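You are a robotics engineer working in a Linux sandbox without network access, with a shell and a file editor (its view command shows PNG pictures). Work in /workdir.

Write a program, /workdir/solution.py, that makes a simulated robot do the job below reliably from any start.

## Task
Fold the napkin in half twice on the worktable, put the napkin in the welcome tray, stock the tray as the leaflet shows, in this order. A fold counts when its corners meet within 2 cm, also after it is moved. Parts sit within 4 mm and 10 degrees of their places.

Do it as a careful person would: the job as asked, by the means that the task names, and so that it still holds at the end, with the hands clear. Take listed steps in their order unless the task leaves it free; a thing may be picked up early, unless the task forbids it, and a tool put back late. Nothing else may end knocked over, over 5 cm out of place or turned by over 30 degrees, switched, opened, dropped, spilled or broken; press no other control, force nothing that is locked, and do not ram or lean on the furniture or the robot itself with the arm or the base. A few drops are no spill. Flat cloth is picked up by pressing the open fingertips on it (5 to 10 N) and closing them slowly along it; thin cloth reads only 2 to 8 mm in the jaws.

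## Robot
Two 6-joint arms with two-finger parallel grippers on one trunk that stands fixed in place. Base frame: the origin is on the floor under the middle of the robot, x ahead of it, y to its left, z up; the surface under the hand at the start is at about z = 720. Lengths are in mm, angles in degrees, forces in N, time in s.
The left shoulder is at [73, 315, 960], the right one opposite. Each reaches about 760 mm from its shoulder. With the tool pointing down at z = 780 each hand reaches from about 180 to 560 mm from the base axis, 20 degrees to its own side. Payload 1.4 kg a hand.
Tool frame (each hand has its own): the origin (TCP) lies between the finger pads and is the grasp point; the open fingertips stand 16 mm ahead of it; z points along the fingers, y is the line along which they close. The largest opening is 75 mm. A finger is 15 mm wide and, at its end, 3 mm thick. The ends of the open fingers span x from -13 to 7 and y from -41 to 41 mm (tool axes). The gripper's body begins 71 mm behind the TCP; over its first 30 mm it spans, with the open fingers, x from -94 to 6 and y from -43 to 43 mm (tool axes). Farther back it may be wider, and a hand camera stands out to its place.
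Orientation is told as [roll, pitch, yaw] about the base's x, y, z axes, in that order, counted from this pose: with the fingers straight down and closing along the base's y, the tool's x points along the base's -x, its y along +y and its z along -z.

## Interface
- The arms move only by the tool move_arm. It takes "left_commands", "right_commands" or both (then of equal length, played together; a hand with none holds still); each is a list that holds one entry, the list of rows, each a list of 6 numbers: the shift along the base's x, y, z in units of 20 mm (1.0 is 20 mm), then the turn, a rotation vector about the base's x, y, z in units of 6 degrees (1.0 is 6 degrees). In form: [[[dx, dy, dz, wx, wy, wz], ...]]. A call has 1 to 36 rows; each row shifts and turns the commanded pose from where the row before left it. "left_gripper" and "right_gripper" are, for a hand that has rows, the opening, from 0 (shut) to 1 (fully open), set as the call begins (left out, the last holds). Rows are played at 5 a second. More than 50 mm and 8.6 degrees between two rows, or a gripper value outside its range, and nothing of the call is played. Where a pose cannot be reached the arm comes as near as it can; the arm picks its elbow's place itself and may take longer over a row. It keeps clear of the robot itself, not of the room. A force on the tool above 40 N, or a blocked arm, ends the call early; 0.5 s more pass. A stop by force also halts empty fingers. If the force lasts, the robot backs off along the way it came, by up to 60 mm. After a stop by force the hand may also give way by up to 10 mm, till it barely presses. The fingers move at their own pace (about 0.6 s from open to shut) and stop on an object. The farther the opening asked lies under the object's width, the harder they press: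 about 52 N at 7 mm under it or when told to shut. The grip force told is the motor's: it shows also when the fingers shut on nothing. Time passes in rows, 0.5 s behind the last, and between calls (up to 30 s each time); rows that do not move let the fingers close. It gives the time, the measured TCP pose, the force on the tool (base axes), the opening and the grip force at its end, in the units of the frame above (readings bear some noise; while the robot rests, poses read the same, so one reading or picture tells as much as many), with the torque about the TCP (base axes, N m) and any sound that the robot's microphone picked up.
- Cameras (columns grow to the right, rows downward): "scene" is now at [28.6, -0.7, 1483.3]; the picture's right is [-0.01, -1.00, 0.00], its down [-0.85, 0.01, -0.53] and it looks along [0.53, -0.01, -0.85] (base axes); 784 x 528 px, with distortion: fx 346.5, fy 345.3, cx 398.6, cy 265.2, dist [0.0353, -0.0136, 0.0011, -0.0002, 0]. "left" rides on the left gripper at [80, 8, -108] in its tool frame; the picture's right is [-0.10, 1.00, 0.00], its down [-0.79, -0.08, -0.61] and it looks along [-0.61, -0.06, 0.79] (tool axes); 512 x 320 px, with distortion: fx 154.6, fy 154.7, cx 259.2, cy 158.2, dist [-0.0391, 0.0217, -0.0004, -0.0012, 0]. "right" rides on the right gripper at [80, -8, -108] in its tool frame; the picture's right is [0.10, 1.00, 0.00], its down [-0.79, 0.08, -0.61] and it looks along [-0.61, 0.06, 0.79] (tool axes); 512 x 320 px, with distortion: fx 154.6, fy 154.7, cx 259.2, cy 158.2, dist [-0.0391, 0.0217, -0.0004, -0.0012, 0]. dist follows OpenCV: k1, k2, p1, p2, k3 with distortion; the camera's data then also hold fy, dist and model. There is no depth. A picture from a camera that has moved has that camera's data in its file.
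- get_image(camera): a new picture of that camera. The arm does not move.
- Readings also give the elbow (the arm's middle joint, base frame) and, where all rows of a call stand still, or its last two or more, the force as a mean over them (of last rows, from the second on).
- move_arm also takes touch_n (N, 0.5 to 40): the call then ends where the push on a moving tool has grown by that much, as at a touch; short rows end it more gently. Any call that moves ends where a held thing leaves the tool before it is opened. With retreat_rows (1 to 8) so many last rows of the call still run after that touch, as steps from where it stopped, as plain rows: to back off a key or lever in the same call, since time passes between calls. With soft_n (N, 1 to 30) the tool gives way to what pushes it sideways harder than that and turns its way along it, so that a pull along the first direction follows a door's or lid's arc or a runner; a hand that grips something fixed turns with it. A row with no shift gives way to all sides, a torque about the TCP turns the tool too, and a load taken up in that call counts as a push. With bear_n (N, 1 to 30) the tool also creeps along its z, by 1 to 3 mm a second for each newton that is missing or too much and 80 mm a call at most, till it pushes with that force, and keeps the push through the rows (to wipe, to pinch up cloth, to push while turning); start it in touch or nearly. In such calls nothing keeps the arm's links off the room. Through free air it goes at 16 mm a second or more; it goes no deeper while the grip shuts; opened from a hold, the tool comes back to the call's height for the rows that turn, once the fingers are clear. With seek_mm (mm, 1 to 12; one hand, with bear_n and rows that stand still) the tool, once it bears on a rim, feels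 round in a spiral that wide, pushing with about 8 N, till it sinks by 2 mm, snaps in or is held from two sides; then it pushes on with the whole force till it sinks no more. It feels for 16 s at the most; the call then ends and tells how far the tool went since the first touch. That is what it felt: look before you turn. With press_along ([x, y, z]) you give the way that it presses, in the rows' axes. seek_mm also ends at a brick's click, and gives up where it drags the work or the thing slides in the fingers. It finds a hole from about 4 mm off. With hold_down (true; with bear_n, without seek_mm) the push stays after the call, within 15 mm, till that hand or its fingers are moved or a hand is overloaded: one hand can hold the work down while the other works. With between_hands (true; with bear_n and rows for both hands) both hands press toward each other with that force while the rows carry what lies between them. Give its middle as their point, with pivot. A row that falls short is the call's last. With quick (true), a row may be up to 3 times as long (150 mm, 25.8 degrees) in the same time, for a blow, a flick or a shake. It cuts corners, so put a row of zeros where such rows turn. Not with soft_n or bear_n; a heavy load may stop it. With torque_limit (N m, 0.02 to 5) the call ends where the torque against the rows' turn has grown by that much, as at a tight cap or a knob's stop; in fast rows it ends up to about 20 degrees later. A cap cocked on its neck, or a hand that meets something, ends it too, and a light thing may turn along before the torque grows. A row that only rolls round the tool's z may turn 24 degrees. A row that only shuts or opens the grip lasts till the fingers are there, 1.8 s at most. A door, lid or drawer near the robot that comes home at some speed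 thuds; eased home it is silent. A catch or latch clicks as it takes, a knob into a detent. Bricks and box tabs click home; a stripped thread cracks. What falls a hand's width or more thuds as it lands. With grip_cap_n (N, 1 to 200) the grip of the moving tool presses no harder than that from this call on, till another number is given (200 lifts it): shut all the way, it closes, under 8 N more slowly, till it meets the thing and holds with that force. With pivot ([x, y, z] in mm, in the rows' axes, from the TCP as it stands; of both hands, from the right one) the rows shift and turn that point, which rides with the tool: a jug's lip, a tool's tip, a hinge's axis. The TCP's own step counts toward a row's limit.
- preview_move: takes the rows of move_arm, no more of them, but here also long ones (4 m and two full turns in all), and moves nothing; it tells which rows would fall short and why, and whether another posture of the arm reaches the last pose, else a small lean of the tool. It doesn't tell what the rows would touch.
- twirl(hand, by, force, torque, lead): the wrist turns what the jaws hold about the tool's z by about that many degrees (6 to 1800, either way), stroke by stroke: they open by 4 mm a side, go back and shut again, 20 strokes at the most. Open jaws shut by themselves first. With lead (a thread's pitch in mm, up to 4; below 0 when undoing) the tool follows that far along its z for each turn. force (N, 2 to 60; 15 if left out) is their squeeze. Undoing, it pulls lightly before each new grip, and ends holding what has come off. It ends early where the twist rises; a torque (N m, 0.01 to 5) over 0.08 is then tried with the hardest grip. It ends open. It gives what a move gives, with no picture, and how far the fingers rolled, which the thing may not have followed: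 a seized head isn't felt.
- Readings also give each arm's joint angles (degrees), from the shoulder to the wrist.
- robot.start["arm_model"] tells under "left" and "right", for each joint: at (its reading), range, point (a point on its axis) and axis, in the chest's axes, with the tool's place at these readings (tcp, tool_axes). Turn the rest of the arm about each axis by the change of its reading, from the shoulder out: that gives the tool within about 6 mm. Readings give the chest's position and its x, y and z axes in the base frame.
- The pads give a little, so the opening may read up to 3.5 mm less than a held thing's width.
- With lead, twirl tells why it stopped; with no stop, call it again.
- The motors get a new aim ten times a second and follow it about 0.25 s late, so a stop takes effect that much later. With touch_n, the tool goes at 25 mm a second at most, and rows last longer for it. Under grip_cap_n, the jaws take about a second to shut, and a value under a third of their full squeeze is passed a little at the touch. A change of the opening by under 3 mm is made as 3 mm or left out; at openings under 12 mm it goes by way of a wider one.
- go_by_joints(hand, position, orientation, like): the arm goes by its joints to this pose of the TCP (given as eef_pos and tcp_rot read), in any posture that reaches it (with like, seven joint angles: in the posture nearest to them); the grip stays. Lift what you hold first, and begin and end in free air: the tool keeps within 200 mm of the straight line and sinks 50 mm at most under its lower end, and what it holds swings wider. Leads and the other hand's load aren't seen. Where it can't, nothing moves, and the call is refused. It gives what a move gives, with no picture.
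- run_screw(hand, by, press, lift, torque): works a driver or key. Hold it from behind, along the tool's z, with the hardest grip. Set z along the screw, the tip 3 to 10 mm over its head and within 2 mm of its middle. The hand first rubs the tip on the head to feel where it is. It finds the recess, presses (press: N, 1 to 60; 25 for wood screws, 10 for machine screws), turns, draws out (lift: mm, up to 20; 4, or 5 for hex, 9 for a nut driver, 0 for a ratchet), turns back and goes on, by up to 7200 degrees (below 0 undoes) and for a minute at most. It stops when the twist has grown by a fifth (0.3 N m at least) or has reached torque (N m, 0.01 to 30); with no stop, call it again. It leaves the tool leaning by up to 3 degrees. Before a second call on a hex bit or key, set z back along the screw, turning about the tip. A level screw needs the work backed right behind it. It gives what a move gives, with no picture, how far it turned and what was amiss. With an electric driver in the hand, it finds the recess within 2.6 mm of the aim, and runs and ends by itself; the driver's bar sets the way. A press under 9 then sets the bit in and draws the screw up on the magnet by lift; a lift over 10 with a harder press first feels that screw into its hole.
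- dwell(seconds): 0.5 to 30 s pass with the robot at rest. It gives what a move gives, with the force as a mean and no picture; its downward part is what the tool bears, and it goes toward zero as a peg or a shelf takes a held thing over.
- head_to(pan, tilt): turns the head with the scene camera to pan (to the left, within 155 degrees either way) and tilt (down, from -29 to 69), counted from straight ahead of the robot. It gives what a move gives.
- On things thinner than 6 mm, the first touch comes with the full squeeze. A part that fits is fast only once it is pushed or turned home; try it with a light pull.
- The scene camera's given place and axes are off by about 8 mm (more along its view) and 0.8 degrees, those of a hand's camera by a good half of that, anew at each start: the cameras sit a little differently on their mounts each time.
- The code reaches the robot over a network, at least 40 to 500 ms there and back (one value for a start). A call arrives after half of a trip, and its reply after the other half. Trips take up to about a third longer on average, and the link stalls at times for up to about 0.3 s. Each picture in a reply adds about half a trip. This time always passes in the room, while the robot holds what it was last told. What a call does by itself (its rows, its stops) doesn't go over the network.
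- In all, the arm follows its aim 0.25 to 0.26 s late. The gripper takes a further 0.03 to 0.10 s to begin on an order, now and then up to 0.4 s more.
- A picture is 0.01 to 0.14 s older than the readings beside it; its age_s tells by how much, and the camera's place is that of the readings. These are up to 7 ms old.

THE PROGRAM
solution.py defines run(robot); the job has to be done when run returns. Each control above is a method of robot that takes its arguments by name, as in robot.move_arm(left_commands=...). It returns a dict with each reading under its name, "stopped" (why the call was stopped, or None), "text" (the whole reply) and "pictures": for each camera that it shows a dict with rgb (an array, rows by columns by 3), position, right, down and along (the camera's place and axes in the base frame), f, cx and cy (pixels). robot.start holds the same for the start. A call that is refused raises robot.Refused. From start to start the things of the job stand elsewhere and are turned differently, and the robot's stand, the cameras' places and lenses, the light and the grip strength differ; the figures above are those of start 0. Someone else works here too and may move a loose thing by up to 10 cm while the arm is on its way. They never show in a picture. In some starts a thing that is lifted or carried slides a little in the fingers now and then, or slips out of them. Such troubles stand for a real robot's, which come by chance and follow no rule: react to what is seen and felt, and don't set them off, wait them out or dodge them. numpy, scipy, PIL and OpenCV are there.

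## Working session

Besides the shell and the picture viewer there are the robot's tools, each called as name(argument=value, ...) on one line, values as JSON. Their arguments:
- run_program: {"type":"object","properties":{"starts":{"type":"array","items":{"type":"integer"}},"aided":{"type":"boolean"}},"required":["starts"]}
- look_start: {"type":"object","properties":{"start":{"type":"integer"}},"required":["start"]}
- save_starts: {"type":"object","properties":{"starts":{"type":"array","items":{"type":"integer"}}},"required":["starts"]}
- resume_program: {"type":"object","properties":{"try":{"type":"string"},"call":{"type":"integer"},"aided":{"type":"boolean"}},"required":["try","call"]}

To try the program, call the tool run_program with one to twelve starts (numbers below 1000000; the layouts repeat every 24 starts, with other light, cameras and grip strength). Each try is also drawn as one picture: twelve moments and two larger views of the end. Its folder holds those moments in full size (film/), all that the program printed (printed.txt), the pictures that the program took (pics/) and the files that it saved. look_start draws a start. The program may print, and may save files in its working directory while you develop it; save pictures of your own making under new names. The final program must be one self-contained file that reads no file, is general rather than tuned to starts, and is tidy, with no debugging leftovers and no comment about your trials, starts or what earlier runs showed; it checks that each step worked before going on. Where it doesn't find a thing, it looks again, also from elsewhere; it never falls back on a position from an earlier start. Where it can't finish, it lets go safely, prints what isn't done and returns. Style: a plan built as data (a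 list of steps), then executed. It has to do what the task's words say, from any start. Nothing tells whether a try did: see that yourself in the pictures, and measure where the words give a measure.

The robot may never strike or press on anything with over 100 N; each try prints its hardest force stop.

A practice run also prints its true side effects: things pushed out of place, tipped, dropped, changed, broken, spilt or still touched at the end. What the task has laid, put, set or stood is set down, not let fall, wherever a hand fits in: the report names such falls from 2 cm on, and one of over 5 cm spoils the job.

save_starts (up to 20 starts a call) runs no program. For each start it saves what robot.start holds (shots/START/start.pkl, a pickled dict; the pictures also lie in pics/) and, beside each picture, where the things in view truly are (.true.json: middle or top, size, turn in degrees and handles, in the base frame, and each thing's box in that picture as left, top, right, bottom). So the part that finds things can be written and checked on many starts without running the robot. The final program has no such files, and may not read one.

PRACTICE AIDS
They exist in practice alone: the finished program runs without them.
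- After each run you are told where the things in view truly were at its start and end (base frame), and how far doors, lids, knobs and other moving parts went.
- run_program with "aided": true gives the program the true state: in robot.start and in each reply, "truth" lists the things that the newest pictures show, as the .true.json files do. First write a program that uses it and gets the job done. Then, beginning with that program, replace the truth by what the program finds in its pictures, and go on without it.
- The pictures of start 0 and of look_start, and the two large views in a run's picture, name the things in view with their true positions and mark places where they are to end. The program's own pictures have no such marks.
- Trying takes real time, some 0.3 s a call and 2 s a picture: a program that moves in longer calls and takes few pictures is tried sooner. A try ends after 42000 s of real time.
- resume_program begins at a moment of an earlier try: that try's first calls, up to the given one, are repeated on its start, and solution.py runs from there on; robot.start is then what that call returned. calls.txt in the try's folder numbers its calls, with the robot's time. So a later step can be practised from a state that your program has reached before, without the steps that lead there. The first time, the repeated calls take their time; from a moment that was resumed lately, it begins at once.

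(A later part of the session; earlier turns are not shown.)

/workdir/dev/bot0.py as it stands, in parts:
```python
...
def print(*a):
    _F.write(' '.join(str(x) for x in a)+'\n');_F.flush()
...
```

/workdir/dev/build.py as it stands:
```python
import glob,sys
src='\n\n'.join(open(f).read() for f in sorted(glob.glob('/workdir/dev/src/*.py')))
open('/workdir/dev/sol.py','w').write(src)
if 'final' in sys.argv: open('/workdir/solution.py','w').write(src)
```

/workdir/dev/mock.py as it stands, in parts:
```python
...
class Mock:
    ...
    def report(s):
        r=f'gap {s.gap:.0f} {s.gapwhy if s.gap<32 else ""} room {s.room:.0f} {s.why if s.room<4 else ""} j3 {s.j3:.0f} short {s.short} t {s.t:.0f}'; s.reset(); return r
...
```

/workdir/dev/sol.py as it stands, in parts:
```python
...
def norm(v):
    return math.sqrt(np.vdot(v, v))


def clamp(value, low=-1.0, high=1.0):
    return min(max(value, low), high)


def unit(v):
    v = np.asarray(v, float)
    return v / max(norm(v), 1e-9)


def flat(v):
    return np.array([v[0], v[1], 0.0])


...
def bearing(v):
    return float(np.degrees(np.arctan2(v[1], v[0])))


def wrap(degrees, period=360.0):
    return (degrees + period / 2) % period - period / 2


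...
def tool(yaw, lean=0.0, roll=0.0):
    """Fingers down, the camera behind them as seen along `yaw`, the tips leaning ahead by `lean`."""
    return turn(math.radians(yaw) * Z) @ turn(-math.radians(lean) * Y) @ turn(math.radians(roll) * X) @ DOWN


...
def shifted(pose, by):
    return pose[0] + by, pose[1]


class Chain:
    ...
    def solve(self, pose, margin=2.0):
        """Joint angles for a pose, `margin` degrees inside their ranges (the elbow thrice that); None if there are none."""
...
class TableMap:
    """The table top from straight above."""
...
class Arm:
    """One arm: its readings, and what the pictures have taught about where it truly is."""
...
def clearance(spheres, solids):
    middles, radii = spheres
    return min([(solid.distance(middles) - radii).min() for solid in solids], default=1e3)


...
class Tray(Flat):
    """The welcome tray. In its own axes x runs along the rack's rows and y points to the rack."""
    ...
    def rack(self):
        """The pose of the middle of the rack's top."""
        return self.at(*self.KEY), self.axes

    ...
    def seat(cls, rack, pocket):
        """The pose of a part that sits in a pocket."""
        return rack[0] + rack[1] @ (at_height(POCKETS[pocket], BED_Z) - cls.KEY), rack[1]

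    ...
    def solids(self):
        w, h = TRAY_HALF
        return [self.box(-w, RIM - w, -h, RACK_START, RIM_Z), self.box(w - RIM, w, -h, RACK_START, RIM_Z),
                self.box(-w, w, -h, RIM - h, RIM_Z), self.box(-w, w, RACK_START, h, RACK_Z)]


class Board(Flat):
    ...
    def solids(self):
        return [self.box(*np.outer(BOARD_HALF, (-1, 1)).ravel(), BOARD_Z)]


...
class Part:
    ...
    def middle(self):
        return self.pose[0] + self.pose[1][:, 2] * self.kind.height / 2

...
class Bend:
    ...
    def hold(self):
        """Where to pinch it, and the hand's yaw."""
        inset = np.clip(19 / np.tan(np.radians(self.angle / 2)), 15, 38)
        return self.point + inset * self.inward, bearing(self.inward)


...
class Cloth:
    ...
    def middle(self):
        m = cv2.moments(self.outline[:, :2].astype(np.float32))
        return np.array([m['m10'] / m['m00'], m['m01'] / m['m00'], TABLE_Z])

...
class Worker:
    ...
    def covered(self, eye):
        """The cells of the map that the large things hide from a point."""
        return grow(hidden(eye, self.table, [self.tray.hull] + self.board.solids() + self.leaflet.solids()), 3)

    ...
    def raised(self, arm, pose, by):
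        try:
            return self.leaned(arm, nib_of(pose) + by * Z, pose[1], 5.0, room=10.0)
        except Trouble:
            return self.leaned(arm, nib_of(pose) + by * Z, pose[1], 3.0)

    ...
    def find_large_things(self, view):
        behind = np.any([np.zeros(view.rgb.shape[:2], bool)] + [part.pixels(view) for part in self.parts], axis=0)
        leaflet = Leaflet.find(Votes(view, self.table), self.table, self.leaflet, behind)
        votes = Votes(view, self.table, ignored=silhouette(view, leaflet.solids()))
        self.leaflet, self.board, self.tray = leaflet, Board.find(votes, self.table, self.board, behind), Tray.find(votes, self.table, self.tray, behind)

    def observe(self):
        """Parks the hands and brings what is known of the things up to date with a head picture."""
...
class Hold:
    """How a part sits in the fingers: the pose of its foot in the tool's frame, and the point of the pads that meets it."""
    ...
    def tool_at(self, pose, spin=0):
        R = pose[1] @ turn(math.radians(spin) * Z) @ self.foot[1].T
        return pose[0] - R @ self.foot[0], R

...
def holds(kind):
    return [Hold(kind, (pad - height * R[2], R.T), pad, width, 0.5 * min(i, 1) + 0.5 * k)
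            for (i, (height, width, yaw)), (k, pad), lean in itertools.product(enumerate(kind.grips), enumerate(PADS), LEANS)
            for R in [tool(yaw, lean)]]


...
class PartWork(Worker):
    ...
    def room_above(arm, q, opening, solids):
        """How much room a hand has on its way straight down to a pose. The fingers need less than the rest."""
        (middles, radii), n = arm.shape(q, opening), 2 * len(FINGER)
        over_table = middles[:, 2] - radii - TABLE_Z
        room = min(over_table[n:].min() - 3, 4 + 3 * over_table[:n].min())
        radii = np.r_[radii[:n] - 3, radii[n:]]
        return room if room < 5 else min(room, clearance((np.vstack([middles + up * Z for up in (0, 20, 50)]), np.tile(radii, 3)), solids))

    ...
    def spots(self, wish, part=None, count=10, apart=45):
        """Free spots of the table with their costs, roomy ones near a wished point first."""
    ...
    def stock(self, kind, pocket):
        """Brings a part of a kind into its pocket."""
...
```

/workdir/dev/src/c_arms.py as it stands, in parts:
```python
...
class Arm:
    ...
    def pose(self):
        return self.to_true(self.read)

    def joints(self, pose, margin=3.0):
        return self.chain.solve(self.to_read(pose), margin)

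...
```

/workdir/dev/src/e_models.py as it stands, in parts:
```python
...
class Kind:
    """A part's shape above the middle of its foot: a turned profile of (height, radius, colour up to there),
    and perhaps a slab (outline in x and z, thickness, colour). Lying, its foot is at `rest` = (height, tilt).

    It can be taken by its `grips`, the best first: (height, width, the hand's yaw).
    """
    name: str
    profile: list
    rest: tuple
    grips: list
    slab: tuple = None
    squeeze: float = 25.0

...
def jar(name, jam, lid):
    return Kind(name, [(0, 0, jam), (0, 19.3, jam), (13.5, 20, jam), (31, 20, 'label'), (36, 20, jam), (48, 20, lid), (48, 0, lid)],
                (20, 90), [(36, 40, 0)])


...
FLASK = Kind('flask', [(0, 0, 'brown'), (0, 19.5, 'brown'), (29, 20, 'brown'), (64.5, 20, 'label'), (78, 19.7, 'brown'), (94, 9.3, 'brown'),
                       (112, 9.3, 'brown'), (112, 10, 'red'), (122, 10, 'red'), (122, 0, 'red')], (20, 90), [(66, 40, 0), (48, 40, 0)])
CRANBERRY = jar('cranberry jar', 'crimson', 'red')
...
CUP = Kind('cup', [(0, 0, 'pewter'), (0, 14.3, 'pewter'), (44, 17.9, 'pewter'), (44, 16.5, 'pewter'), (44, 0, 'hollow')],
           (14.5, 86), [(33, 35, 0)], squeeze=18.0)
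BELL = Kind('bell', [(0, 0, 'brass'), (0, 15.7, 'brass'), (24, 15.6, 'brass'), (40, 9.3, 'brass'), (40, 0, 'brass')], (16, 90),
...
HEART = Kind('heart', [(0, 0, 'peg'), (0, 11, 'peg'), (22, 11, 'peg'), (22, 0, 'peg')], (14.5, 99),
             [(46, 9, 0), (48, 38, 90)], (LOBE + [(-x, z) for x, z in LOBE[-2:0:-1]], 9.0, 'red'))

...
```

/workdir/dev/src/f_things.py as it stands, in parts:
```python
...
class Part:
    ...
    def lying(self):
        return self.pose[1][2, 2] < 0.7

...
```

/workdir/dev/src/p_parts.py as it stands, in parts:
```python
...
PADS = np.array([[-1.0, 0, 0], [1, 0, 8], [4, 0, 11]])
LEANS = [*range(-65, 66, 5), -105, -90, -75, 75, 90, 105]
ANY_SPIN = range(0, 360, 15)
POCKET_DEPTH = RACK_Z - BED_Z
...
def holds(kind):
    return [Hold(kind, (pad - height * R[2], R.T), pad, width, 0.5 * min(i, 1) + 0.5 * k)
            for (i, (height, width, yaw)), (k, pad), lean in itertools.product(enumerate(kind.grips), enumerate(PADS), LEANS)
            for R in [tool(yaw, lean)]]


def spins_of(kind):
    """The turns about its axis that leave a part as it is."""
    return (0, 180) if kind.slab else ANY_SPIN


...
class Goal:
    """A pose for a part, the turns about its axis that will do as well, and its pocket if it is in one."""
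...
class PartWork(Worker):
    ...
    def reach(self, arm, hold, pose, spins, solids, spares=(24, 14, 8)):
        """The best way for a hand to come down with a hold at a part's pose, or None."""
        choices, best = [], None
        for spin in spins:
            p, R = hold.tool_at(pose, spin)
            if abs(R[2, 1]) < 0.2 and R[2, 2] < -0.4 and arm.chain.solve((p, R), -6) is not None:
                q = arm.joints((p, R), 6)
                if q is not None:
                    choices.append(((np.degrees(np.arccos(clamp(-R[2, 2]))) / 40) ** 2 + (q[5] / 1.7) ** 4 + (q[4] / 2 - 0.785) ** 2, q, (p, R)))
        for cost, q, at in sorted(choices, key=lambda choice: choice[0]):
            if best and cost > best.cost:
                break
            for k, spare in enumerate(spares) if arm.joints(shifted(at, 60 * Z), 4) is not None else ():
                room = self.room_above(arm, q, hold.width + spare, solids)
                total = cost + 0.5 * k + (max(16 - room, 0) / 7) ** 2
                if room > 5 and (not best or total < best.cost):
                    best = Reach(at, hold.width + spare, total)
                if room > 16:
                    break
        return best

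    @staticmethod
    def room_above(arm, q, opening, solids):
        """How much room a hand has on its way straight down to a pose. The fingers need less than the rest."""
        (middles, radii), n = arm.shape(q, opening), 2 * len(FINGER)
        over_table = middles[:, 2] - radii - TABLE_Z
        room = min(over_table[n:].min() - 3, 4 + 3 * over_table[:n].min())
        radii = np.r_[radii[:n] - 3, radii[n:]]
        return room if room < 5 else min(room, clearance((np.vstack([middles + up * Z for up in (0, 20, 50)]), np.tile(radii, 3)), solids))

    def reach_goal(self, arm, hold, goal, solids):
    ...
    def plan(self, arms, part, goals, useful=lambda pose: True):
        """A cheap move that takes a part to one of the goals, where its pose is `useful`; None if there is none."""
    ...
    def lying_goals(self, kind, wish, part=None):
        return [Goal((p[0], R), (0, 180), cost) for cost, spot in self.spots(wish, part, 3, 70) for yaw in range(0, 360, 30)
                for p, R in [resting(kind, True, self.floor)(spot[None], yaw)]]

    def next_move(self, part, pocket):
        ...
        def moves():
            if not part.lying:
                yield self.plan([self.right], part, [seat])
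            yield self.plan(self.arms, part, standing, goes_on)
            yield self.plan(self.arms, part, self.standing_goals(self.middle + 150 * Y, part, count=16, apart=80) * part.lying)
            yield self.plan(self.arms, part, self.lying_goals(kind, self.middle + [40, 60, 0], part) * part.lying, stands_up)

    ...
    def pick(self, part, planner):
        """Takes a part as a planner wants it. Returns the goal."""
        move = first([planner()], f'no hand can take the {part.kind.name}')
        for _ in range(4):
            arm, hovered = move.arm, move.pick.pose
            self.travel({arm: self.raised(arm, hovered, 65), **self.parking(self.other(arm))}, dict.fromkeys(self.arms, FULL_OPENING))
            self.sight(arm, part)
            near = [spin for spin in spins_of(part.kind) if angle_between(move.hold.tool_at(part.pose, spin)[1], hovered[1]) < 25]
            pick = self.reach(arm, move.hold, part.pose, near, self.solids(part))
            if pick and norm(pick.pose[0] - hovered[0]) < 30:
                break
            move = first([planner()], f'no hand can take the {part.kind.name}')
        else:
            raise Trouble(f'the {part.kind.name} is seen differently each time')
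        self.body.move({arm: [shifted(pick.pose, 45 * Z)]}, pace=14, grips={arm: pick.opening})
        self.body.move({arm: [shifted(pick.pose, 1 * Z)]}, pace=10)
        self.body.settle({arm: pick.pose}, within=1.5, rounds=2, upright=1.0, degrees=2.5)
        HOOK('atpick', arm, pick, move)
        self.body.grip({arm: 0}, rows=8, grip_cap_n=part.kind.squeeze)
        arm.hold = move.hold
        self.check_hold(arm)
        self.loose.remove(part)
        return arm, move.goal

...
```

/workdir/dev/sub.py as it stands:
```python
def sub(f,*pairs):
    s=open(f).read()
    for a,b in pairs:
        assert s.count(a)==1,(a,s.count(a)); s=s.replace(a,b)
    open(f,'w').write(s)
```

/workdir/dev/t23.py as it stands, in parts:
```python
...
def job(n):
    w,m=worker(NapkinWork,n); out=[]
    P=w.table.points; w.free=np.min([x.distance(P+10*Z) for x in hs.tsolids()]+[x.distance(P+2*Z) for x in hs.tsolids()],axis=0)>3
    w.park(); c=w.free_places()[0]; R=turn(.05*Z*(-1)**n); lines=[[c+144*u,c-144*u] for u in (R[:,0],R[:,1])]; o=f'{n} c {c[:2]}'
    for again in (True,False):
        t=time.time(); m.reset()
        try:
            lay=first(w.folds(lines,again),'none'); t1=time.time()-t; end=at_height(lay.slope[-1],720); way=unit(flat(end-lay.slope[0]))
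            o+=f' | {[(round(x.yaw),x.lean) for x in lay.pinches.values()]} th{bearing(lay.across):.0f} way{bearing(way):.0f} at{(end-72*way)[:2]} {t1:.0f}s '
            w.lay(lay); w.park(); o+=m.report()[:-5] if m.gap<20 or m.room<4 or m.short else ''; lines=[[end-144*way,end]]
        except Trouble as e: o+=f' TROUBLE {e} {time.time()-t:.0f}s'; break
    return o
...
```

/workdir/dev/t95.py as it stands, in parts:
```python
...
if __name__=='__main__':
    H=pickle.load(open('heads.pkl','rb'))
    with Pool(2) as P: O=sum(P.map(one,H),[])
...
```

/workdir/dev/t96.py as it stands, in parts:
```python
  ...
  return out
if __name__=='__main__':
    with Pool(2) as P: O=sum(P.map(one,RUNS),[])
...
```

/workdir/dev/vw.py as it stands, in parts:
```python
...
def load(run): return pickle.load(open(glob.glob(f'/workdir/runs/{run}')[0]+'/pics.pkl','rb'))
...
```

```bash
cd /workdir/dev; cat > mp.py <<'E'
"""mock run of the parts job on the stored head pictures"""
import sys,time; from mock import *; from pv import layout,tl,KN
from multiprocessing import Pool
np.set_printoptions(precision=0,suppress=True)
STEPS=[(FLASK,0),(HONEY,3),(APRICOT,2),(CRANBERRY,1),(HEART,6),(BELL,5),(CUP,4),(CUP,7)]
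H={}
for h in pickle.load(open('heads.pkl','rb')): H.setdefault(h['n']%24,h)
Hold.seen=lambda s,*a:s
def made(n,cls=PartWork):
    hs.log=lambda *a:None; m=Mock(n); h=H[n]
    class W(cls):
        def look(s,arm): pass
        def glance(s,arm): pass
        def sight(s,arm,part): pass
        def overview(s): return h['view']
        def aim(s,arm,rack,pocket,spin,view,shifts=0): return rack,arm.hold.tool_at(Tray.seat(rack,pocket),spin)
        def pick(s,part,planner):
            def pl():
                t=time.time(); mv=planner(); s.note.append(f'{part.kind.name[:5]}{"~"*int(part.lying)}:'+(f'{mv.arm.name[0]}{hs.ypl(mv.pick.pose[1])[1]:.0f}>{"P" if mv.goal.pocket is not None else "S" if mv.goal.pose[1][2,2]>.7 else "L"} c{mv.cost:.0f}' if mv else 'NONE')+(f' {time.time()-t:.0f}s' if time.time()-t>2 else ''))
                if mv: m.held=mv.hold.width; m.cur=part
                return mv
            return cls.pick(s,part,pl)
    w=W(m); w.note=[]; w.wanted=[k for k,_ in STEPS]; w.head=h['view']; w.table=TableMap(h['mid']); w.table.add(w.head,w.table.known); w.find_large_things(w.head); w.table.known&=~w.covered(w.head.p)
    w.observe(); w.observe=w.park; m.w=w; m.cur=None; m.solids=lambda:w.solids(m.cur) if not m.fresh() else []
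    m.fresh=lambda:False; return w,m
def one(n):
    t0=time.time(); w,m=made(n); w.cloth=None; t1=time.time(); lev=[]
    def hook(tag,*a):
        if tag=='trouble': w.note.append('!'+str(a[0]))
        if tag=='level': lev.append(int(a[0]))
        if tag=='set': pass
    sol.HOOK=hook
    try:
        for k,p in STEPS: w.stock(k,p)
    except Trouble as e: w.note.append('FAIL '+str(e))
    except Exception: w.note.append(traceback.format_exc()[-400:])
    return f'{n}: cpu {t1-t0:.0f}+{time.time()-t1:.0f} fits {w.tray.fit:.2f} {w.board.fit:.2f} {w.leaflet.fit:.2f} '+' | '.join(dict.fromkeys(w.note))+f' lev {max(lev or [0])} '+m.report()
if __name__=='__main__':
    with Pool(2) as P:
        for r in P.imap(one,[int(a) for a in sys.argv[1:]] or sorted(H)): print(r[:900],flush=True)
E
time python mp.py 0 1 2>&1 | tail -20
```

```text
0: cpu 8+2 fits 1.00 0.86 0.71 flask:r60>P c5 | honey:l-5>S c1 | honey:r-5>P c0 |    return next(filter(None, moves()), None)
  File "/workdir/dev/sol.py", line 2418, in moves
    yield self.plan(self.arms, part, self.standing_goals(self.middle + 150 * Y, part, count=16, apart=80) * part.lying)
                                     ~~~~~~~~~~~~~~~~~~~~~~~~~~~~~~~~~~~~~~~~~~~~~~~~~~~~~~~~~~~~~~~~~~~~~^~~~~~~~~~~~
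TypeError: can't multiply sequence by non-int of type 'numpy.bool'
 lev 42 gap 188  room 2 (right finger vs 6@[ 497. -446.  729.] nib [ 400. -456.  743.] in ['stock', 'make', 'insert']) j3 22 short 0 t 115
1: cpu 8+0 fits 1.00 0.84 0.69    return next(filter(None, moves()), None)
  File "/workdir/dev/sol.py", line 2418, in moves
    yield self.plan(self.arms, part, self.standing_goals(self.middle + 150 * Y, part, count=16, apart=80) * part.lying)
                                     ~~~~~~~~~~~~~~~~~~~~~~~~~~~~~~~~~~~~~~~~~~~~~~~~~~~~~~~~~~~~~~~~~~~~~^~~~~~~~~~~~
TypeError: can't multiply sequence by non-int of type 'numpy.bool'
 lev 0 gap 451  room 1000  j3 94 short 0 t 4
real	0m10.738s
user	0m17.370s
sys	0m0.583s
```

```bash
cd /workdir/dev; python - <<'E'
from sub import sub
sub('src/f_things.py',("return self.pose[1][2, 2] < 0.7","return bool(self.pose[1][2, 2] < 0.7)"))
sub('src/p_parts.py',("""            if not part.lying:
                yield self.plan([self.right], part, [seat])
            yield self.plan(self.arms, part, standing, goes_on)
""","""            direct = None if part.lying else self.plan([self.right], part, [seat])
            if direct and (direct.cost < 3 or norm(flat(part.middle - self.middle)) < 200):
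                yield direct
            yield self.plan(self.arms, part, standing, goes_on) or direct
"""))
E
python build.py; time python mp.py 2>&1 | cut -c1-560
```

```text
0: cpu 8+7 fits 1.00 0.86 0.71 flask:l0>S c0 | flask:r-10>P c1 | honey:l-5>S c1 | honey:r-5>P c0 | apric~:NONE | !no hand can take the apricot jar | FAIL no hand can take the apricot jar lev 60 gap 312  room 2 (right finger vs 6@[ 497. -446.  729.] nib [ 400. -456.  743.] in ['stock', 'make', 'insert']) j3 22 short 0 t 140
1: cpu 8+4 fits 1.00 0.84 0.69 flask~:NONE | !no hand can take the flask | FAIL no hand can take the flask lev 0 gap 451  room 1000  j3 94 short 0 t 4
2: cpu 7+10 fits 0.98 0.73 0.69 flask:l25>S c1 | flask:r20>P c1 | honey:l5>S c0 | honey:r-5>P c0 | apric:l5>S c0 | apric:r-5>P c1 | cranb:l25>S c1 | cranb:r20>P c3 | heart:l0>S c0 | heart:r-0>P c0 | bell:l-5>S c0 | bell:r10>P c0 | cup:l-0>S c0 | cup:r20>P c3 | cup:r-5>P c1 lev 80 gap 357  room -10 (right finger vs 6@[ 523. -417.  729.] nib [ 603. -415.  731.] in ['stock', 'make', 'insert']) j3 25 short 0 t 508
3: cpu 7+4 fits 0.99 0.94 0.65 flask~:NONE | !no hand can take the flask | FAIL no hand can take the flask lev 0 gap 186  room 1000  j3 83 short 0 t 5
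4: cpu 7+7 fits 0.99 0.93 0.70 flask:l30>S c1 | flask:r25>P c1 | honey:l5>S c0 | honey:r-5>P c0 | apric~:NONE | !no hand can take the apricot jar | FAIL no hand can take the apricot jar lev 42 gap 376  room 1 (right finger vs 6@[ 474. -560.  729.] nib [ 377. -551.  742.] in ['stock', 'make', 'insert']) j3 25 short 0 t 133
5: cpu 7+4 fits 1.00 0.95 0.69 flask~:NONE | !no hand can take the flask | FAIL no hand can take the flask lev 0 gap 441  room 1000  j3 84 short 0 t 5
7: cpu 7+2 fits 1.00 0.88 0.69 flask:l25>S c1 | flask:r45>P c3 | !the pocket for the honey jar is out of reach | FAIL the pocket for the honey jar is out of reach lev 60 gap 387  room 1 (left body vs 18@[451. -30. 781.] nib [452. -31. 762.] in ['stock', 'make', 'set_down']) j3 23 short 0 t 69
8: cpu 7+15 fits 1.00 0.77 0.69 flask:l5>S c0 | flask:r40>P c2 | honey:l-5>S c2 | honey:r40>P c3 | apric:r45>P c3 | cranb:l25>S c1 | cranb:r55>P c7 | heart~:l6>L c4 | heart~:r44>S c6 | heart:r25>P c2 | bell:r30>P c4 | cup~:NONE | !no hand can take the cup | FAIL no hand can take the cup lev 150 gap 256  room -11 (right finger vs 6@[ 590. -579.  729.] nib [ 609. -616.  729.] in ['stock', 'make', 'insert', 'move']) j3 25 short 0 t 401
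9: cpu 6+7 fits 0.99 0.88 0.70 flask:l30>S c1 | flask:r-0>P c0 | honey:r45>P c3 | apric:r25>P c1 | cranb~:NONE | !no hand can take the cranberry jar | FAIL no hand can take the cranberry jar lev 80 gap 274  room -10 (right finger vs 6@[ 569. -401.  729.] nib [ 653. -388.  731.] in ['stock', 'make', 'insert']) j3 21 short 0 t 140
10: cpu 7+4 fits 0.99 0.84 0.69 flask~:NONE | !no hand can take the flask | FAIL no hand can take the flask lev 0 gap 391  room 1000  j3 84 short 0 t 5
12: cpu 7+4 fits 0.99 0.88 0.69 flask~:NONE | !no hand can take the flask | FAIL no hand can take the flask lev 0 gap 350  room 1000  j3 82 short 0 t 5
14: cpu 7+4 fits 0.98 0.85 0.74 flask~:NONE | !no hand can take the flask | FAIL no hand can take the flask lev 0 gap 183  room 1000  j3 91 short 0 t 5
15: cpu 7+8 fits 1.00 0.68 0.70 flask:l25>S c1 | flask:r-0>P c0 | honey:l5>S c0 | honey:r25>P c1 | apric:r-15>P c4 | cranb:l0>S c0 | cranb:r-0>P c0 | heart:l0>S c0 | heart:r15>P c1 | bell:l-5>S c0 | bell:r-0>P c0 | cup:r40>P c3 | cup:l-0>S c0 | cup:r25>P c1 lev 150 gap 201  room -5 (left finger vs 11@[406.   2. 740.] nib [399.   3. 750.] in ['stock', 'make', 'set_down']) j3 19 short 0 t 462
16: cpu 6+4 fits 0.99 0.82 0.69 flask~:NONE | !no hand can take the flask | FAIL no hand can take the flask lev 0 gap 247  room 1000  j3 91 short 0 t 5
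17: cpu 6+4 fits 1.00 0.91 0.73 flask~:NONE | !no hand can take the flask | FAIL no hand can take the flask lev 0 gap 329  room 1000  j3 76 short 0 t 5
18: cpu 7+9 fits 1.00 0.82 0.69 flask~:l-35>S c3 | flask:r-0>P c0 | honey:l0>S c0 | honey:r-5>P c0 | apric:r35>P c2 | cranb:l5>S c0 | cranb:r-5>P c0 | heart:l0>S c0 | heart:r-5>P c1 | bell:l-5>S c1 | bell:r-0>P c1 | cup:l-0>S c0 | cup:r-5>P c1 | cup:l-5>S c1 lev 150 gap 191  room -5 (left finger vs 11@[356.   6. 740.] nib [352.  10. 751.] in ['stock', 'make', 'set_down']) j3 24 short 0 t 492
21: cpu 7+4 fits 0.99 0.97 0.71 flask~:NONE | !no hand can take the flask | FAIL no hand can take the flask lev 0 gap 244  room 1000  j3 79 short 0 t 5
22: cpu 7+4 fits 0.97 0.82 0.70 flask~:NONE | !no hand can take the flask | FAIL no hand can take the flask lev 0 gap 196  room 1000  j3 86 short 0 t 5
23: cpu 7+7 fits 1.00 0.82 0.69 flask:l-5>S c1 | flask:r-0>P c0 | honey:l0>S c0 | honey:r-5>P c0 | apric:r30>P c2 | cranb~:NONE | !no hand can take the cranberry jar | FAIL no hand can take the cranberry jar lev 80 gap 201  room 1 (right finger vs 6@[ 490. -416.  729.] nib [ 466. -328.  742.] in ['stock', 'make', 'insert']) j3 31 short 0 t 173
real	2m3.344s
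user	3m57.599s
sys	0m2.989s
```

```bash
cd /workdir/dev; cat > t100.py <<'E'
from mp import *
def why(w,arm,hold,pose,spin,solids):
    p,R=hold.tool_at(pose,spin)
    if not(abs(R[2,1])<.2 and R[2,2]<-.4): return ' '
    q=arm.joints((p,R),6)
    if q is None: return 'k' if arm.joints((p,R),2) is None else 'm'
    if arm.joints(shifted((p,R),60*Z),4) is None: return 'u'
    if w.room_above(arm,q,hold.width+8,[])<5: return 't'
    return 'o' if w.room_above(arm,q,hold.width+8,solids)<5 else '#'
def one(n):
    w,m=made(n); w.cloth=None; out=[]
    for part in w.loose:
        if not part.lying: continue
        S=w.solids(part); s=f'{n} {part.kind.name[:5]} {part.middle[:2]} dir {bearing(part.pose[1][:,2])-bearing(part.middle-w.left.chain.base):.0f} '
        g=part.kind.grips[{BELL:1,HEART:1}.get(part.kind,0)]
        Hs=[h for h in holds(part.kind) if h.width==g[1] and abs((h.foot[1].T@(h.pad-h.foot[0]))[2]-g[0])<.1][:3*len(LEANS)]
        for arm in w.arms[:1]:
            row=''
            for L in sorted(LEANS):
                i=LEANS.index(L); cs=[why(w,arm,Hs[k*len(LEANS)+i],part.pose,sp,S) for k in range(3) for sp in (0,180)]
                row+=min(cs,key='#otumk '.index) if abs(L)>20 else '|'*(L==0)
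            s+='['+row+']'
        out.append(s)
    if n<2:
        for kind in (HONEY,FLASK,CUP):
          for c,spot in w.spots(w.middle,None,2):
            row=''
            for L in sorted(LEANS):
                cs=[why(w,w.left,holds(kind)[k*len(LEANS)+LEANS.index(L)],(spot,np.eye(3)),sp,w.solids()) for k in range(3) for sp in ANY_SPIN]
                row+=min(cs,key='#otumk '.index) if abs(L)>20 else '|'*(L==0)
            out.append(f'   put {kind.name[:5]} {spot} [{row}]')
    return out
if __name__=='__main__':
    print([L for L in sorted(LEANS) if abs(L)>20])
    with Pool(2) as P:
        for r in P.imap(one,sorted(H)): print(*r,sep='\n') if r else 0
E
python t100.py
```

```text
[-105, -90, -75, -65, -60, -55, -50, -45, -40, -35, -30, -25, 25, 30, 35, 40, 45, 50, 55, 60, 65, 75, 90, 105]
0 apric [265. 301.] dir 174 [            |            ]
0 cranb [660. 263.] dir 8 [            |            ]
0 heart [408. 480.] dir 63 [#kkkkkkkkk  |  kkkkkmt###]
   put honey [358.   4. 720.] [   ttt######|#######tt   ]
   put honey [390. -28. 720.] [   ttt######|#######tt   ]
   put flask [358.   4. 720.] [   #########|#########   ]
   put flask [390. -28. 720.] [   #########|#########   ]
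   put cup [358.   4. 720.] [   ttt######|#######tt   ]
   put cup [390. -28. 720.] [   ttt######|#######tt   ]
1 flask [606. 390.] dir 80 [            |            ]
1 cranb [652. 196.] dir 15 [            |            ]
   put honey [358.   0. 720.] [   ttt######|#######tt   ]
   put honey [390.  32. 720.] [   ttt######|#######tt   ]
   put flask [358.   0. 720.] [   o########|#########   ]
   put flask [390.  32. 720.] [   #########|#########   ]
   put cup [358.   0. 720.] [   ttt######|#######tt   ]
   put cup [390.  32. 720.] [   ttt######|#######tt   ]
3 flask [493. 490.] dir 66 [            |            ]
3 apric [351. 199.] dir -70 [            |            ]
3 cranb [652. 254.] dir 6 [            |            ]
3 heart [279. 361.] dir -155 [#oomkkkkkk  |  uuumkkkkkk]
4 apric [313. 314.] dir 172 [            |            ]
4 cup [644. 360.] dir 86 [            |            ]
4 cup [557. 357.] dir 89 [            |            ]
5 flask [539. 493.] dir 69 [            |            ]
5 honey [643. 382.] dir -8 [            |            ]
5 apric [255. 249.] dir 194 [            |            ]
5 cup [397. 462.] dir 60 [            |            ]
5 heart [311. 467.] dir 66 [#mkkkkkkkk  |  kmtttt####]
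7 apric [377.  52.] dir -56 [            |            ]
7 cup [545. 314.] dir 86 [            |            ]
8 heart [370. 311.] dir 88 [####mkkkkk  |  tttttt####]
8 cup [263. 208.] dir 203 [            |            ]
9 cranb [696. 156.] dir 13 [            |            ]
9 cup [378.  56.] dir -52 [            |            ]
10 flask [622. 434.] dir 75 [            |            ]
10 heart [352. 428.] dir 76 [##mkkkkkkk  |  mttttt####]
10 bell [312. 310.] dir 176 [##ooootmkkkk|kkkkkkkkkkkk]
10 cup [713. 299.] dir 4 [            |            ]
12 flask [735. 457.] dir -9 [            |            ]
12 cranb [660. 263.] dir -76 [            |            ]
14 flask [561. 530.] dir 61 [            |            ]
14 cup [171. 492.] dir 109 [            |            ]
16 flask [538. 493.] dir 70 [            |            ]
17 flask [687. 487.] dir 28 [            |            ]
17 cranb [660. 305.] dir 4 [            |            ]
17 heart [646. 405.] dir 5 [kkkkkkkkkk  |  kkkkkkkkkk]
18 flask [398. 491.] dir 65 [            |            ]
21 flask [649. 535.] dir 39 [            |            ]
21 cranb [658. 306.] dir -5 [            |            ]
21 cup [504. 512.] dir 62 [            |            ]
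22 flask [606. 432.] dir 77 [            |            ]
22 honey [308. 328.] dir -186 [            |            ]
23 cranb [658. 256.] dir -0 [            |            ]
23 bell [457. 420.] dir 69 [o##kkkkkkkkk|kkkkkuoooo##]
```

```bash
cd /workdir/dev; python - <<'E'
from sub import sub
sub('t100.py',("for sp in (0,180)]","for sp in ((0,180) if part.kind.slab else (90,270))]"),("if n<2:","if n<0:"))
sub('src/p_parts.py',("[Goal((p[0], R), (0, 180), cost)","[Goal((p[0], R), spins_of(kind), cost)"))
E
python build.py; python t100.py; python - <<'E'
from mock import *
a=Arm('left',pickle.load(open('/workdir/shots/0/start.pkl','rb'))); print(np.degrees(a.chain.low),np.degrees(a.chain.high),a.chain.P,a.chain.p,a.chain.R)
E
```

```text
[-105, -90, -75, -65, -60, -55, -50, -45, -40, -35, -30, -25, 25, 30, 35, 40, 45, 50, 55, 60, 65, 75, 90, 105]
0 apric [265. 301.] dir 174 [ooookkkkkkkk|kkkkkkkkkkkk]
0 cranb [660. 263.] dir 8 [kkkkkkkkkkkk|kkkkkkkkkkkk]
0 heart [408. 480.] dir 63 [#kkkkkkkkk  |  kkkkkmt###]
1 flask [606. 390.] dir 80 [kkkkkkkkkkkk|kkkkkkkkkkkk]
1 cranb [652. 196.] dir 15 [kkkkkkkkkkkk|kkkkkkkkkkkk]
3 flask [493. 490.] dir 66 [##mkkkkkkkkk|kkkkkkkkko##]
3 apric [351. 199.] dir -70 [##mkkkkkkkkk|kmttt#######]
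3 cranb [652. 254.] dir 6 [kkkkkkkkkkkk|kkkkkkkkkkkk]
3 heart [279. 361.] dir -155 [#oomkkkkkk  |  uuumkkkkkk]
4 apric [313. 314.] dir 172 [##oooomkkkkk|kkkkkkkkkkkk]
4 cup [644. 360.] dir 86 [kkkkkkkkkkkk|kkkkkkkkkkkk]
4 cup [557. 357.] dir 89 [o#######ukkk|kkkkkkooo###]
5 flask [539. 493.] dir 69 [##ukkkkkkkkk|kkkkkkkkkkm#]
5 honey [643. 382.] dir -8 [kkkkkkkkkkkk|kkkkkkkkkkkk]
5 apric [255. 249.] dir 194 [ooookkkkkkkk|kkkkkkkkkkkk]
5 cup [397. 462.] dir 60 [#mkkkkkkkkkk|kkkkm#######]
5 heart [311. 467.] dir 66 [#mkkkkkkkk  |  kmtttt####]
7 apric [377.  52.] dir -56 [mkkkkkkkkkkk|kkkkkkku####]
7 cup [545. 314.] dir 86 [o#######mkkk|kkkkkmooo###]
8 heart [370. 311.] dir 88 [####mkkkkk  |  tttttt####]
8 cup [263. 208.] dir 203 [#ooooomkkkkk|kkkkkkkkkkkk]
9 cranb [696. 156.] dir 13 [kkkkkkkkkkkk|kkkkkkkkkkkk]
9 cup [378.  56.] dir -52 [kkkkkkkkkkkk|kkkkkkk#####]
10 flask [622. 434.] dir 75 [kkkkkkkkkkkk|kkkkkkkkkkkk]
10 heart [352. 428.] dir 76 [##mkkkkkkk  |  mttttt####]
10 bell [312. 310.] dir 176 [##ooootmkkkk|kkkkkkkkkkkk]
10 cup [713. 299.] dir 4 [kkkkkkkkkkkk|kkkkkkkkkkkk]
12 flask [735. 457.] dir -9 [kkkkkkkkkkkk|kkkkkkkkkkkk]
12 cranb [660. 263.] dir -76 [kkkkkkkkkkkk|kkkkkkkkkkkk]
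14 flask [561. 530.] dir 61 [#mkkkkkkkkkk|kkkkkkkkkkkk]
14 cup [171. 492.] dir 109 [##########mk|tttt########]
16 flask [538. 493.] dir 70 [##ukkkkkkkkk|kkkkkkkkkku#]
17 flask [687. 487.] dir 28 [kkkkkkkkkkkk|kkkkkkkkkkkk]
17 cranb [660. 305.] dir 4 [kkkkkkkkkkkk|kkkkkkkkkkkk]
17 heart [646. 405.] dir 5 [kkkkkkkkkk  |  kkkkkkkkkk]
18 flask [398. 491.] dir 65 [##kkkkkkkkkk|kkkkku######]
21 flask [649. 535.] dir 39 [kkkkkkkkkkkk|kkkkkkkkkkkk]
21 cranb [658. 306.] dir -5 [kkkkkkkkkkkk|kkkkkkkkkkkk]
21 cup [504. 512.] dir 62 [#mkkkkkkkkkk|kkkkkkkkkk##]
22 flask [606. 432.] dir 77 [kkkkkkkkkkkk|kkkkkkkkkkkk]
22 honey [308. 328.] dir -186 [##oooomkkkkk|kkkkkkkkkkkk]
23 cranb [658. 256.] dir -0 [kkkkkkkkkkkk|kkkkkkkkkkkk]
23 bell [457. 420.] dir 69 [o##kkkkkkkkk|kkkkkuoooo##]
[-148.  -88.    2.  -88.    2. -118.] [173. 118. 175.  88. 178. 118.] [[  60.   300.   919.1]
 [  80.   300.   960. ]
 [  80.   300.  1224. ]
 [  20.   300.  1469. ]
 [ -19.6  300.  1543. ]
 [  19.9  300.  1543. ]] [  63.9  133.7 1543. ] [[ 1. -0. -0.]
 [-0. -0. -1.]
 [ 0.  1. -0.]]
```

```bash
cd /workdir/dev; cat > t101.py <<'E'
from mp import *
from t100 import why
a=Arm('right',pickle.load(open('/workdir/shots/0/start.pkl','rb')))
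for n in range(24):
    t=tl(n,'welcome tray'); T=Tray(np.array(t['centre']),t['yaw'])
    r=[norm(flat(Tray.seat(T.rack,k)[0])-a.chain.base) for k in range(8)]
    if max(r)>590 or min(r)<300: print(n,np.array(r),'x vs radial',round(wrap(t['yaw']-bearing(T.rack[0]-a.chain.base),180)))
for z in (740,762,790):
  for mg in (6,4,2):
    print(z,mg,[max(r for r in range(400,800,4) if a.chain.solve((np.array([60.+r,-300,z]),tool(0,L)),mg) is not None) for L in (0,15,30,40,45,50,55,60,65)])
E
python t101.py
```

```text
1 [579. 582. 590. 603. 511. 514. 524. 538.] x vs radial -81
3 [417. 367. 319. 273. 448. 402. 357. 319.] x vs radial -33
7 [661. 685. 712. 743. 599. 626. 656. 688.] x vs radial -59
8 [625. 628. 636. 649. 557. 561. 570. 583.] x vs radial -81
9 [440. 494. 549. 603. 434. 489. 545. 598.] x vs radial -5
16 [374. 333. 298. 269. 420. 385. 354. 331.] x vs radial -53
18 [298. 353. 408. 463. 304. 358. 413. 466.] x vs radial 4
20 [635. 585. 535. 486. 613. 560. 507. 457.] x vs radial 22
22 [650. 647. 648. 655. 582. 579. 581. 588.] x vs radial -88
740 6 [488, 552, 616, 656, 672, 688, 704, 716, 728]
740 4 [488, 552, 616, 656, 672, 688, 704, 716, 728]
740 2 [488, 552, 616, 656, 672, 688, 704, 716, 728]
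762 6 [488, 552, 616, 656, 672, 688, 704, 720, 728]
762 4 [488, 552, 616, 656, 672, 688, 704, 720, 732]
762 2 [488, 552, 616, 656, 672, 688, 704, 720, 732]
790 6 [484, 548, 612, 652, 672, 688, 704, 720, 732]
790 4 [484, 548, 612, 652, 672, 688, 704, 720, 732]
790 2 [484, 548, 612, 652, 672, 688, 704, 720, 732]
```

```bash
cd /workdir/dev; python - <<'E'
from sub import sub
sub('src/e_models.py',
("(20, 90), [(36, 40, 0)])","(20, 90), [(36, 40, 0), (14, 40, 0), (24, 48, None)])"),
("[(66, 40, 0), (48, 40, 0)])","[(66, 40, 0), (48, 40, 0), (20, 40, 0)])"),
("[(33, 35, 0)], squeeze","[(33, 35, 0), (14, 32, 0)], squeeze"),
("[(46, 9, 0), (48, 38, 90)]","[(46, 9, 0), (48, 38, 90), (12, 22, 90)]"),
("(height, width, the hand's yaw).","(height, width, the hand's yaw, or None for end to end)."))
sub('src/p_parts.py',
("LEANS = [*range(-65, 66, 5), -105, -90, -75, 75, 90, 105]\nANY_SPIN = range(0, 360, 15)","LEANS = [*range(-65, 66, 5), *range(-150, -79, 10), *range(80, 151, 10)]\nANY_SPIN = range(0, 360, 10)"),
("""            for (i, (height, width, yaw)), (k, pad), lean in itertools.product(enumerate(kind.grips), enumerate(PADS), LEANS)
            for R in [tool(yaw, lean)]]
""","""            for (i, (height, width, yaw)), (k, pad) in itertools.product(enumerate(kind.grips), enumerate(PADS))
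            for R in ([tool(0, 0, -90), tool(0, 0, 90)] if yaw is None else [tool(yaw, lean) for lean in LEANS])]


def above(pose, by):
    \"\"\"A tool's pose drawn back upward, along the pads.\"\"\"
    return shifted(pose, by * unit(Z - pose[1][2, 1] * pose[1][:, 1]))
"""),
("""            if abs(R[2, 1]) < 0.2 and R[2, 2] < -0.4 and""","""            if abs(R[2, 1]) < 0.52 and R[2, 2] < -0.4 and"""),
("""                    choices.append(((np.degrees(np.arccos(clamp(-R[2, 2]))) / 40) ** 2 + (q[5] / 1.7) ** 4 + (q[4] / 2 - 0.785) ** 2, q, (p, R)))
""","""                    tilt = np.degrees(np.arccos(clamp(-R[2, 2])))
                    choices.append(((tilt / 40) ** 2 + (R[2, 1] / 0.25) ** 2 + (q[5] / 1.7) ** 4 + (q[4] / 2 - 0.785) ** 2, q, (p, R)))
"""),
("if arm.joints(shifted(at, 60 * Z), 4) is not None else ():","if arm.joints(above(at, 50), 3) is not None else ():"),
("self.room_above(arm, q, hold.width + spare, solids)","self.room_above(arm, q, at, hold.width + spare, solids)"),
("def room_above(arm, q, opening, solids):","def room_above(arm, q, pose, opening, solids):"),
("on its way straight down to a pose.","on its way down to a pose."),
("""        return room if room < 5 else min(room, clearance((np.vstack([middles + up * Z for up in (0, 20, 50)]), np.tile(radii, 3)), solids))
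""","""        way = np.vstack([middles + above(pose, by)[0] - pose[0] for by in (0, 20, 50)])
        return room if room < 5 else min(room, clearance((way, np.tile(radii, 3)), solids))
"""),
("self.raised(arm, hovered, 65)","self.raised(arm, above(hovered, 50), 15)"),
("[shifted(pick.pose, 45 * Z)]","[above(pick.pose, 45)]"),
("[shifted(pick.pose, 1 * Z)]","[above(pick.pose, 1)]"),
)
E
python build.py; time python mp.py 2>&1 | cut -d' ' -f1-3,8- | sed -E 's/[a-z]+:[lr]-?[0-9]+>[SP] c[0-2] \| //g; s/ gap.* room/ room/; s/ in \[.*//' | cut -c1-400
```

```text
0: cpu 8+26 apric~:l-10>L c2 4s | apric~:r45>S c3 | cranb~:l30>L c2 3s | cranb~:r45>S c3 | cranb:r20>P c3 | heart~:l1>L c1 3s | heart~:r44>S c6 | cup:r-10>P c3 | cup:r-5>P c1 lev 80 room -7 (right finger vs 6@[ 497. -446.  729.] nib [ 579. -440.  735.]
1: cpu 7+19 flask~:l-0>L c2 2s | flask~:r45>S c3 | apric:r30>P c3 | cranb~:l30>L c3 3s | cranb~:r-40>S c3 | cranb:r40>P c4 | bell:r35>P c4 | cup:r40>P c3 lev 150 room -6 (right finger vs 6@[ 607. -384.  729.] nib [ 567. -294.  735.]
2: cpu 7+15 cranb:r20>P c3 | cup:r20>P c3 | cup:r-5>P c1 lev 80 room -10 (right finger vs 6@[ 523. -417.  729.] nib [ 603. -415.  731.]
3: cpu 7+23 flask~:l-26>S c10 | apric~:l-40>S c3 | cranb~:l30>L c2 3s | cranb~:r45>S c3 2s | cranb:r20>P c3 | heart~:l9>L c4 2s | heart~:l44>S c7 | cup:r-5>P c1 lev 80 room -5 (left finger vs 11@[356.   5. 740.] nib [351.  10. 751.]
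4: cpu 7+21 apric~:l-10>L c1 4s | apric~:l40>S c4 | bell:r45>P c3 | cup~:l36>S c5 | cup:r-20>P c3 | cup~:l4>L c6 2s | cup~:r41>S c3 | cup:r-5>P c1 lev 80 room -7 (right finger vs 6@[ 474. -560.  729.] nib [ 555. -571.  735.]
5: cpu 7+30 flask~:l10>L c1 | flask~:r45>S c3 | honey~:l30>L c2 3s | honey~:r45>S c3 | apric~:l0>L c1 5s | apric~:r45>S c3 | cranb:r20>P c3 | heart~:l1>L c1 3s | heart~:r44>S c6 | cup~:l-36>S c2 | cup:r-5>P c1 lev 80 room -7 (right body vs 15@[ 568. -489.  787.] nib [ 505. -486.  737.]
7: cpu 7+5 flask:r45>P c3 | !the pocket for the honey jar is out of reach | FAIL the pocket for the honey jar is out of reach lev 60 room 1 (left body vs 18@[451. -30. 781.] nib [452. -31. 762.]
8: cpu 7+28 honey:r40>P c3 | apric:r40>P c3 2s | cranb:r55>P c8 2s | heart~:l1>L c2 3s | heart~:r44>S c6 | bell:r30>P c4 | cup~:l-24>L c3 5s | cup~:l-30>S c5 | cup:r30>P c3 lev 150 room -10 (right finger vs 6@[ 590. -579.  729.] nib [ 558. -538.  730.]
9: cpu 7+14 honey:r45>P c3 | cranb~:l40>L c3 | cranb~:r45>S c4 | bell:r35>P c3 | cup~:r41>S c3 | cup:r30>P c2 lev 150 room -9 (right finger vs 6@[ 569. -401.  729.] nib [ 653. -389.  731.]
10: cpu 7+24 flask~:l0>L c3 | flask~:l-40>S c5 | heart~:l1>L c1 3s | heart~:r44>S c6 | bell~:l0>L c2 | bell~:l-40>S c5 | cup~:l44>L c3 2s | cup~:r41>S c3 lev 80 room -2 (right finger vs 6@[ 418. -410.  729.] nib [ 433. -491.  739.]
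12: cpu 7+21 flask~:l40>L c4 3s | flask~:r45>S c3 | cranb~:l30>L c2 3s | cranb~:r45>S c3 | cranb:r20>P c3 | cup:r-0>P c1 lev 60 room -7 (right finger vs 6@[ 498. -331.  729.] nib [ 566. -291.  734.]
14: cpu 7+14 flask~:l0>L c3 | flask~:l-40>S c3 | apric:r40>P c3 | cup~:l-36>S c3 lev 80 room -5 (left finger vs 11@[307.   7. 740.] nib [302.  13. 752.]
15: cpu 7+12 apric:r-10>P c4 | cup:r35>P c3 | cup:r25>P c1 lev 150 room -8 (right finger vs 6@[ 558. -300.  729.] nib [ 634. -273.  732.]
16: cpu 7+14 flask~:l10>L c1 | flask~:l-35>S c3 | cup:r-5>P c1 lev 80 room -5 (left finger vs 11@[307.   5. 740.] nib [302.  11. 752.]
17: cpu 7+25 flask~:l28>L c6 | flask~:r40>S c3 | cranb~:l30>L c2 5s | cranb~:r-34>S c5 | heart~:l21>L c3 4s | heart~:l44>S c7 | cup:r-0>P c2 lev 150 room -7 (right finger vs 6@[ 480. -137.  729.] nib [ 552. -171.  734.]
18: cpu 7+12 flask~:l-40>S c3 | cup:l-5>S c1 lev 150 room -5 (left finger vs 11@[356.   5. 740.] nib [351.  10. 751.]
21: cpu 7+25 flask~:l19>L c5 | flask~:r40>S c3 | cranb~:l30>L c2 4s | cranb~:r40>S c4 3s | cranb:r40>P c3 | cup~:l-4>L c4 2s | cup~:l-35>S c4 | cup:r-0>P c1 lev 150 room -8 (right finger vs 6@[ 588. -215.  729.] nib [ 617. -240.  733.]
22: cpu 6+24 flask~:l-0>L c1 2s | flask~:r45>S c3 | flask:r40>P c3 | honey~:l0>L c1 4s | honey~:l40>S c5 | honey:r45>P c3 | apric:r40>P c4 | cranb:r55>P c8 | bell:r30>P c4 | cup:r-25>P c3 lev 150 room -10 (right finger vs 6@[ 661. -427.  729.] nib [ 633. -340.  729.]
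23: cpu 7+20 cranb~:l30>L c2 3s | cranb~:r45>S c3 | bell~:l0>L c1 | bell~:r45>S c4 | cup:r-5>P c1 lev 80 room -5 (right finger vs 6@[ 490. -416.  729.] nib [ 494. -498.  736.]
real	4m22.704s
user	8m13.796s
sys	0m3.072s
```

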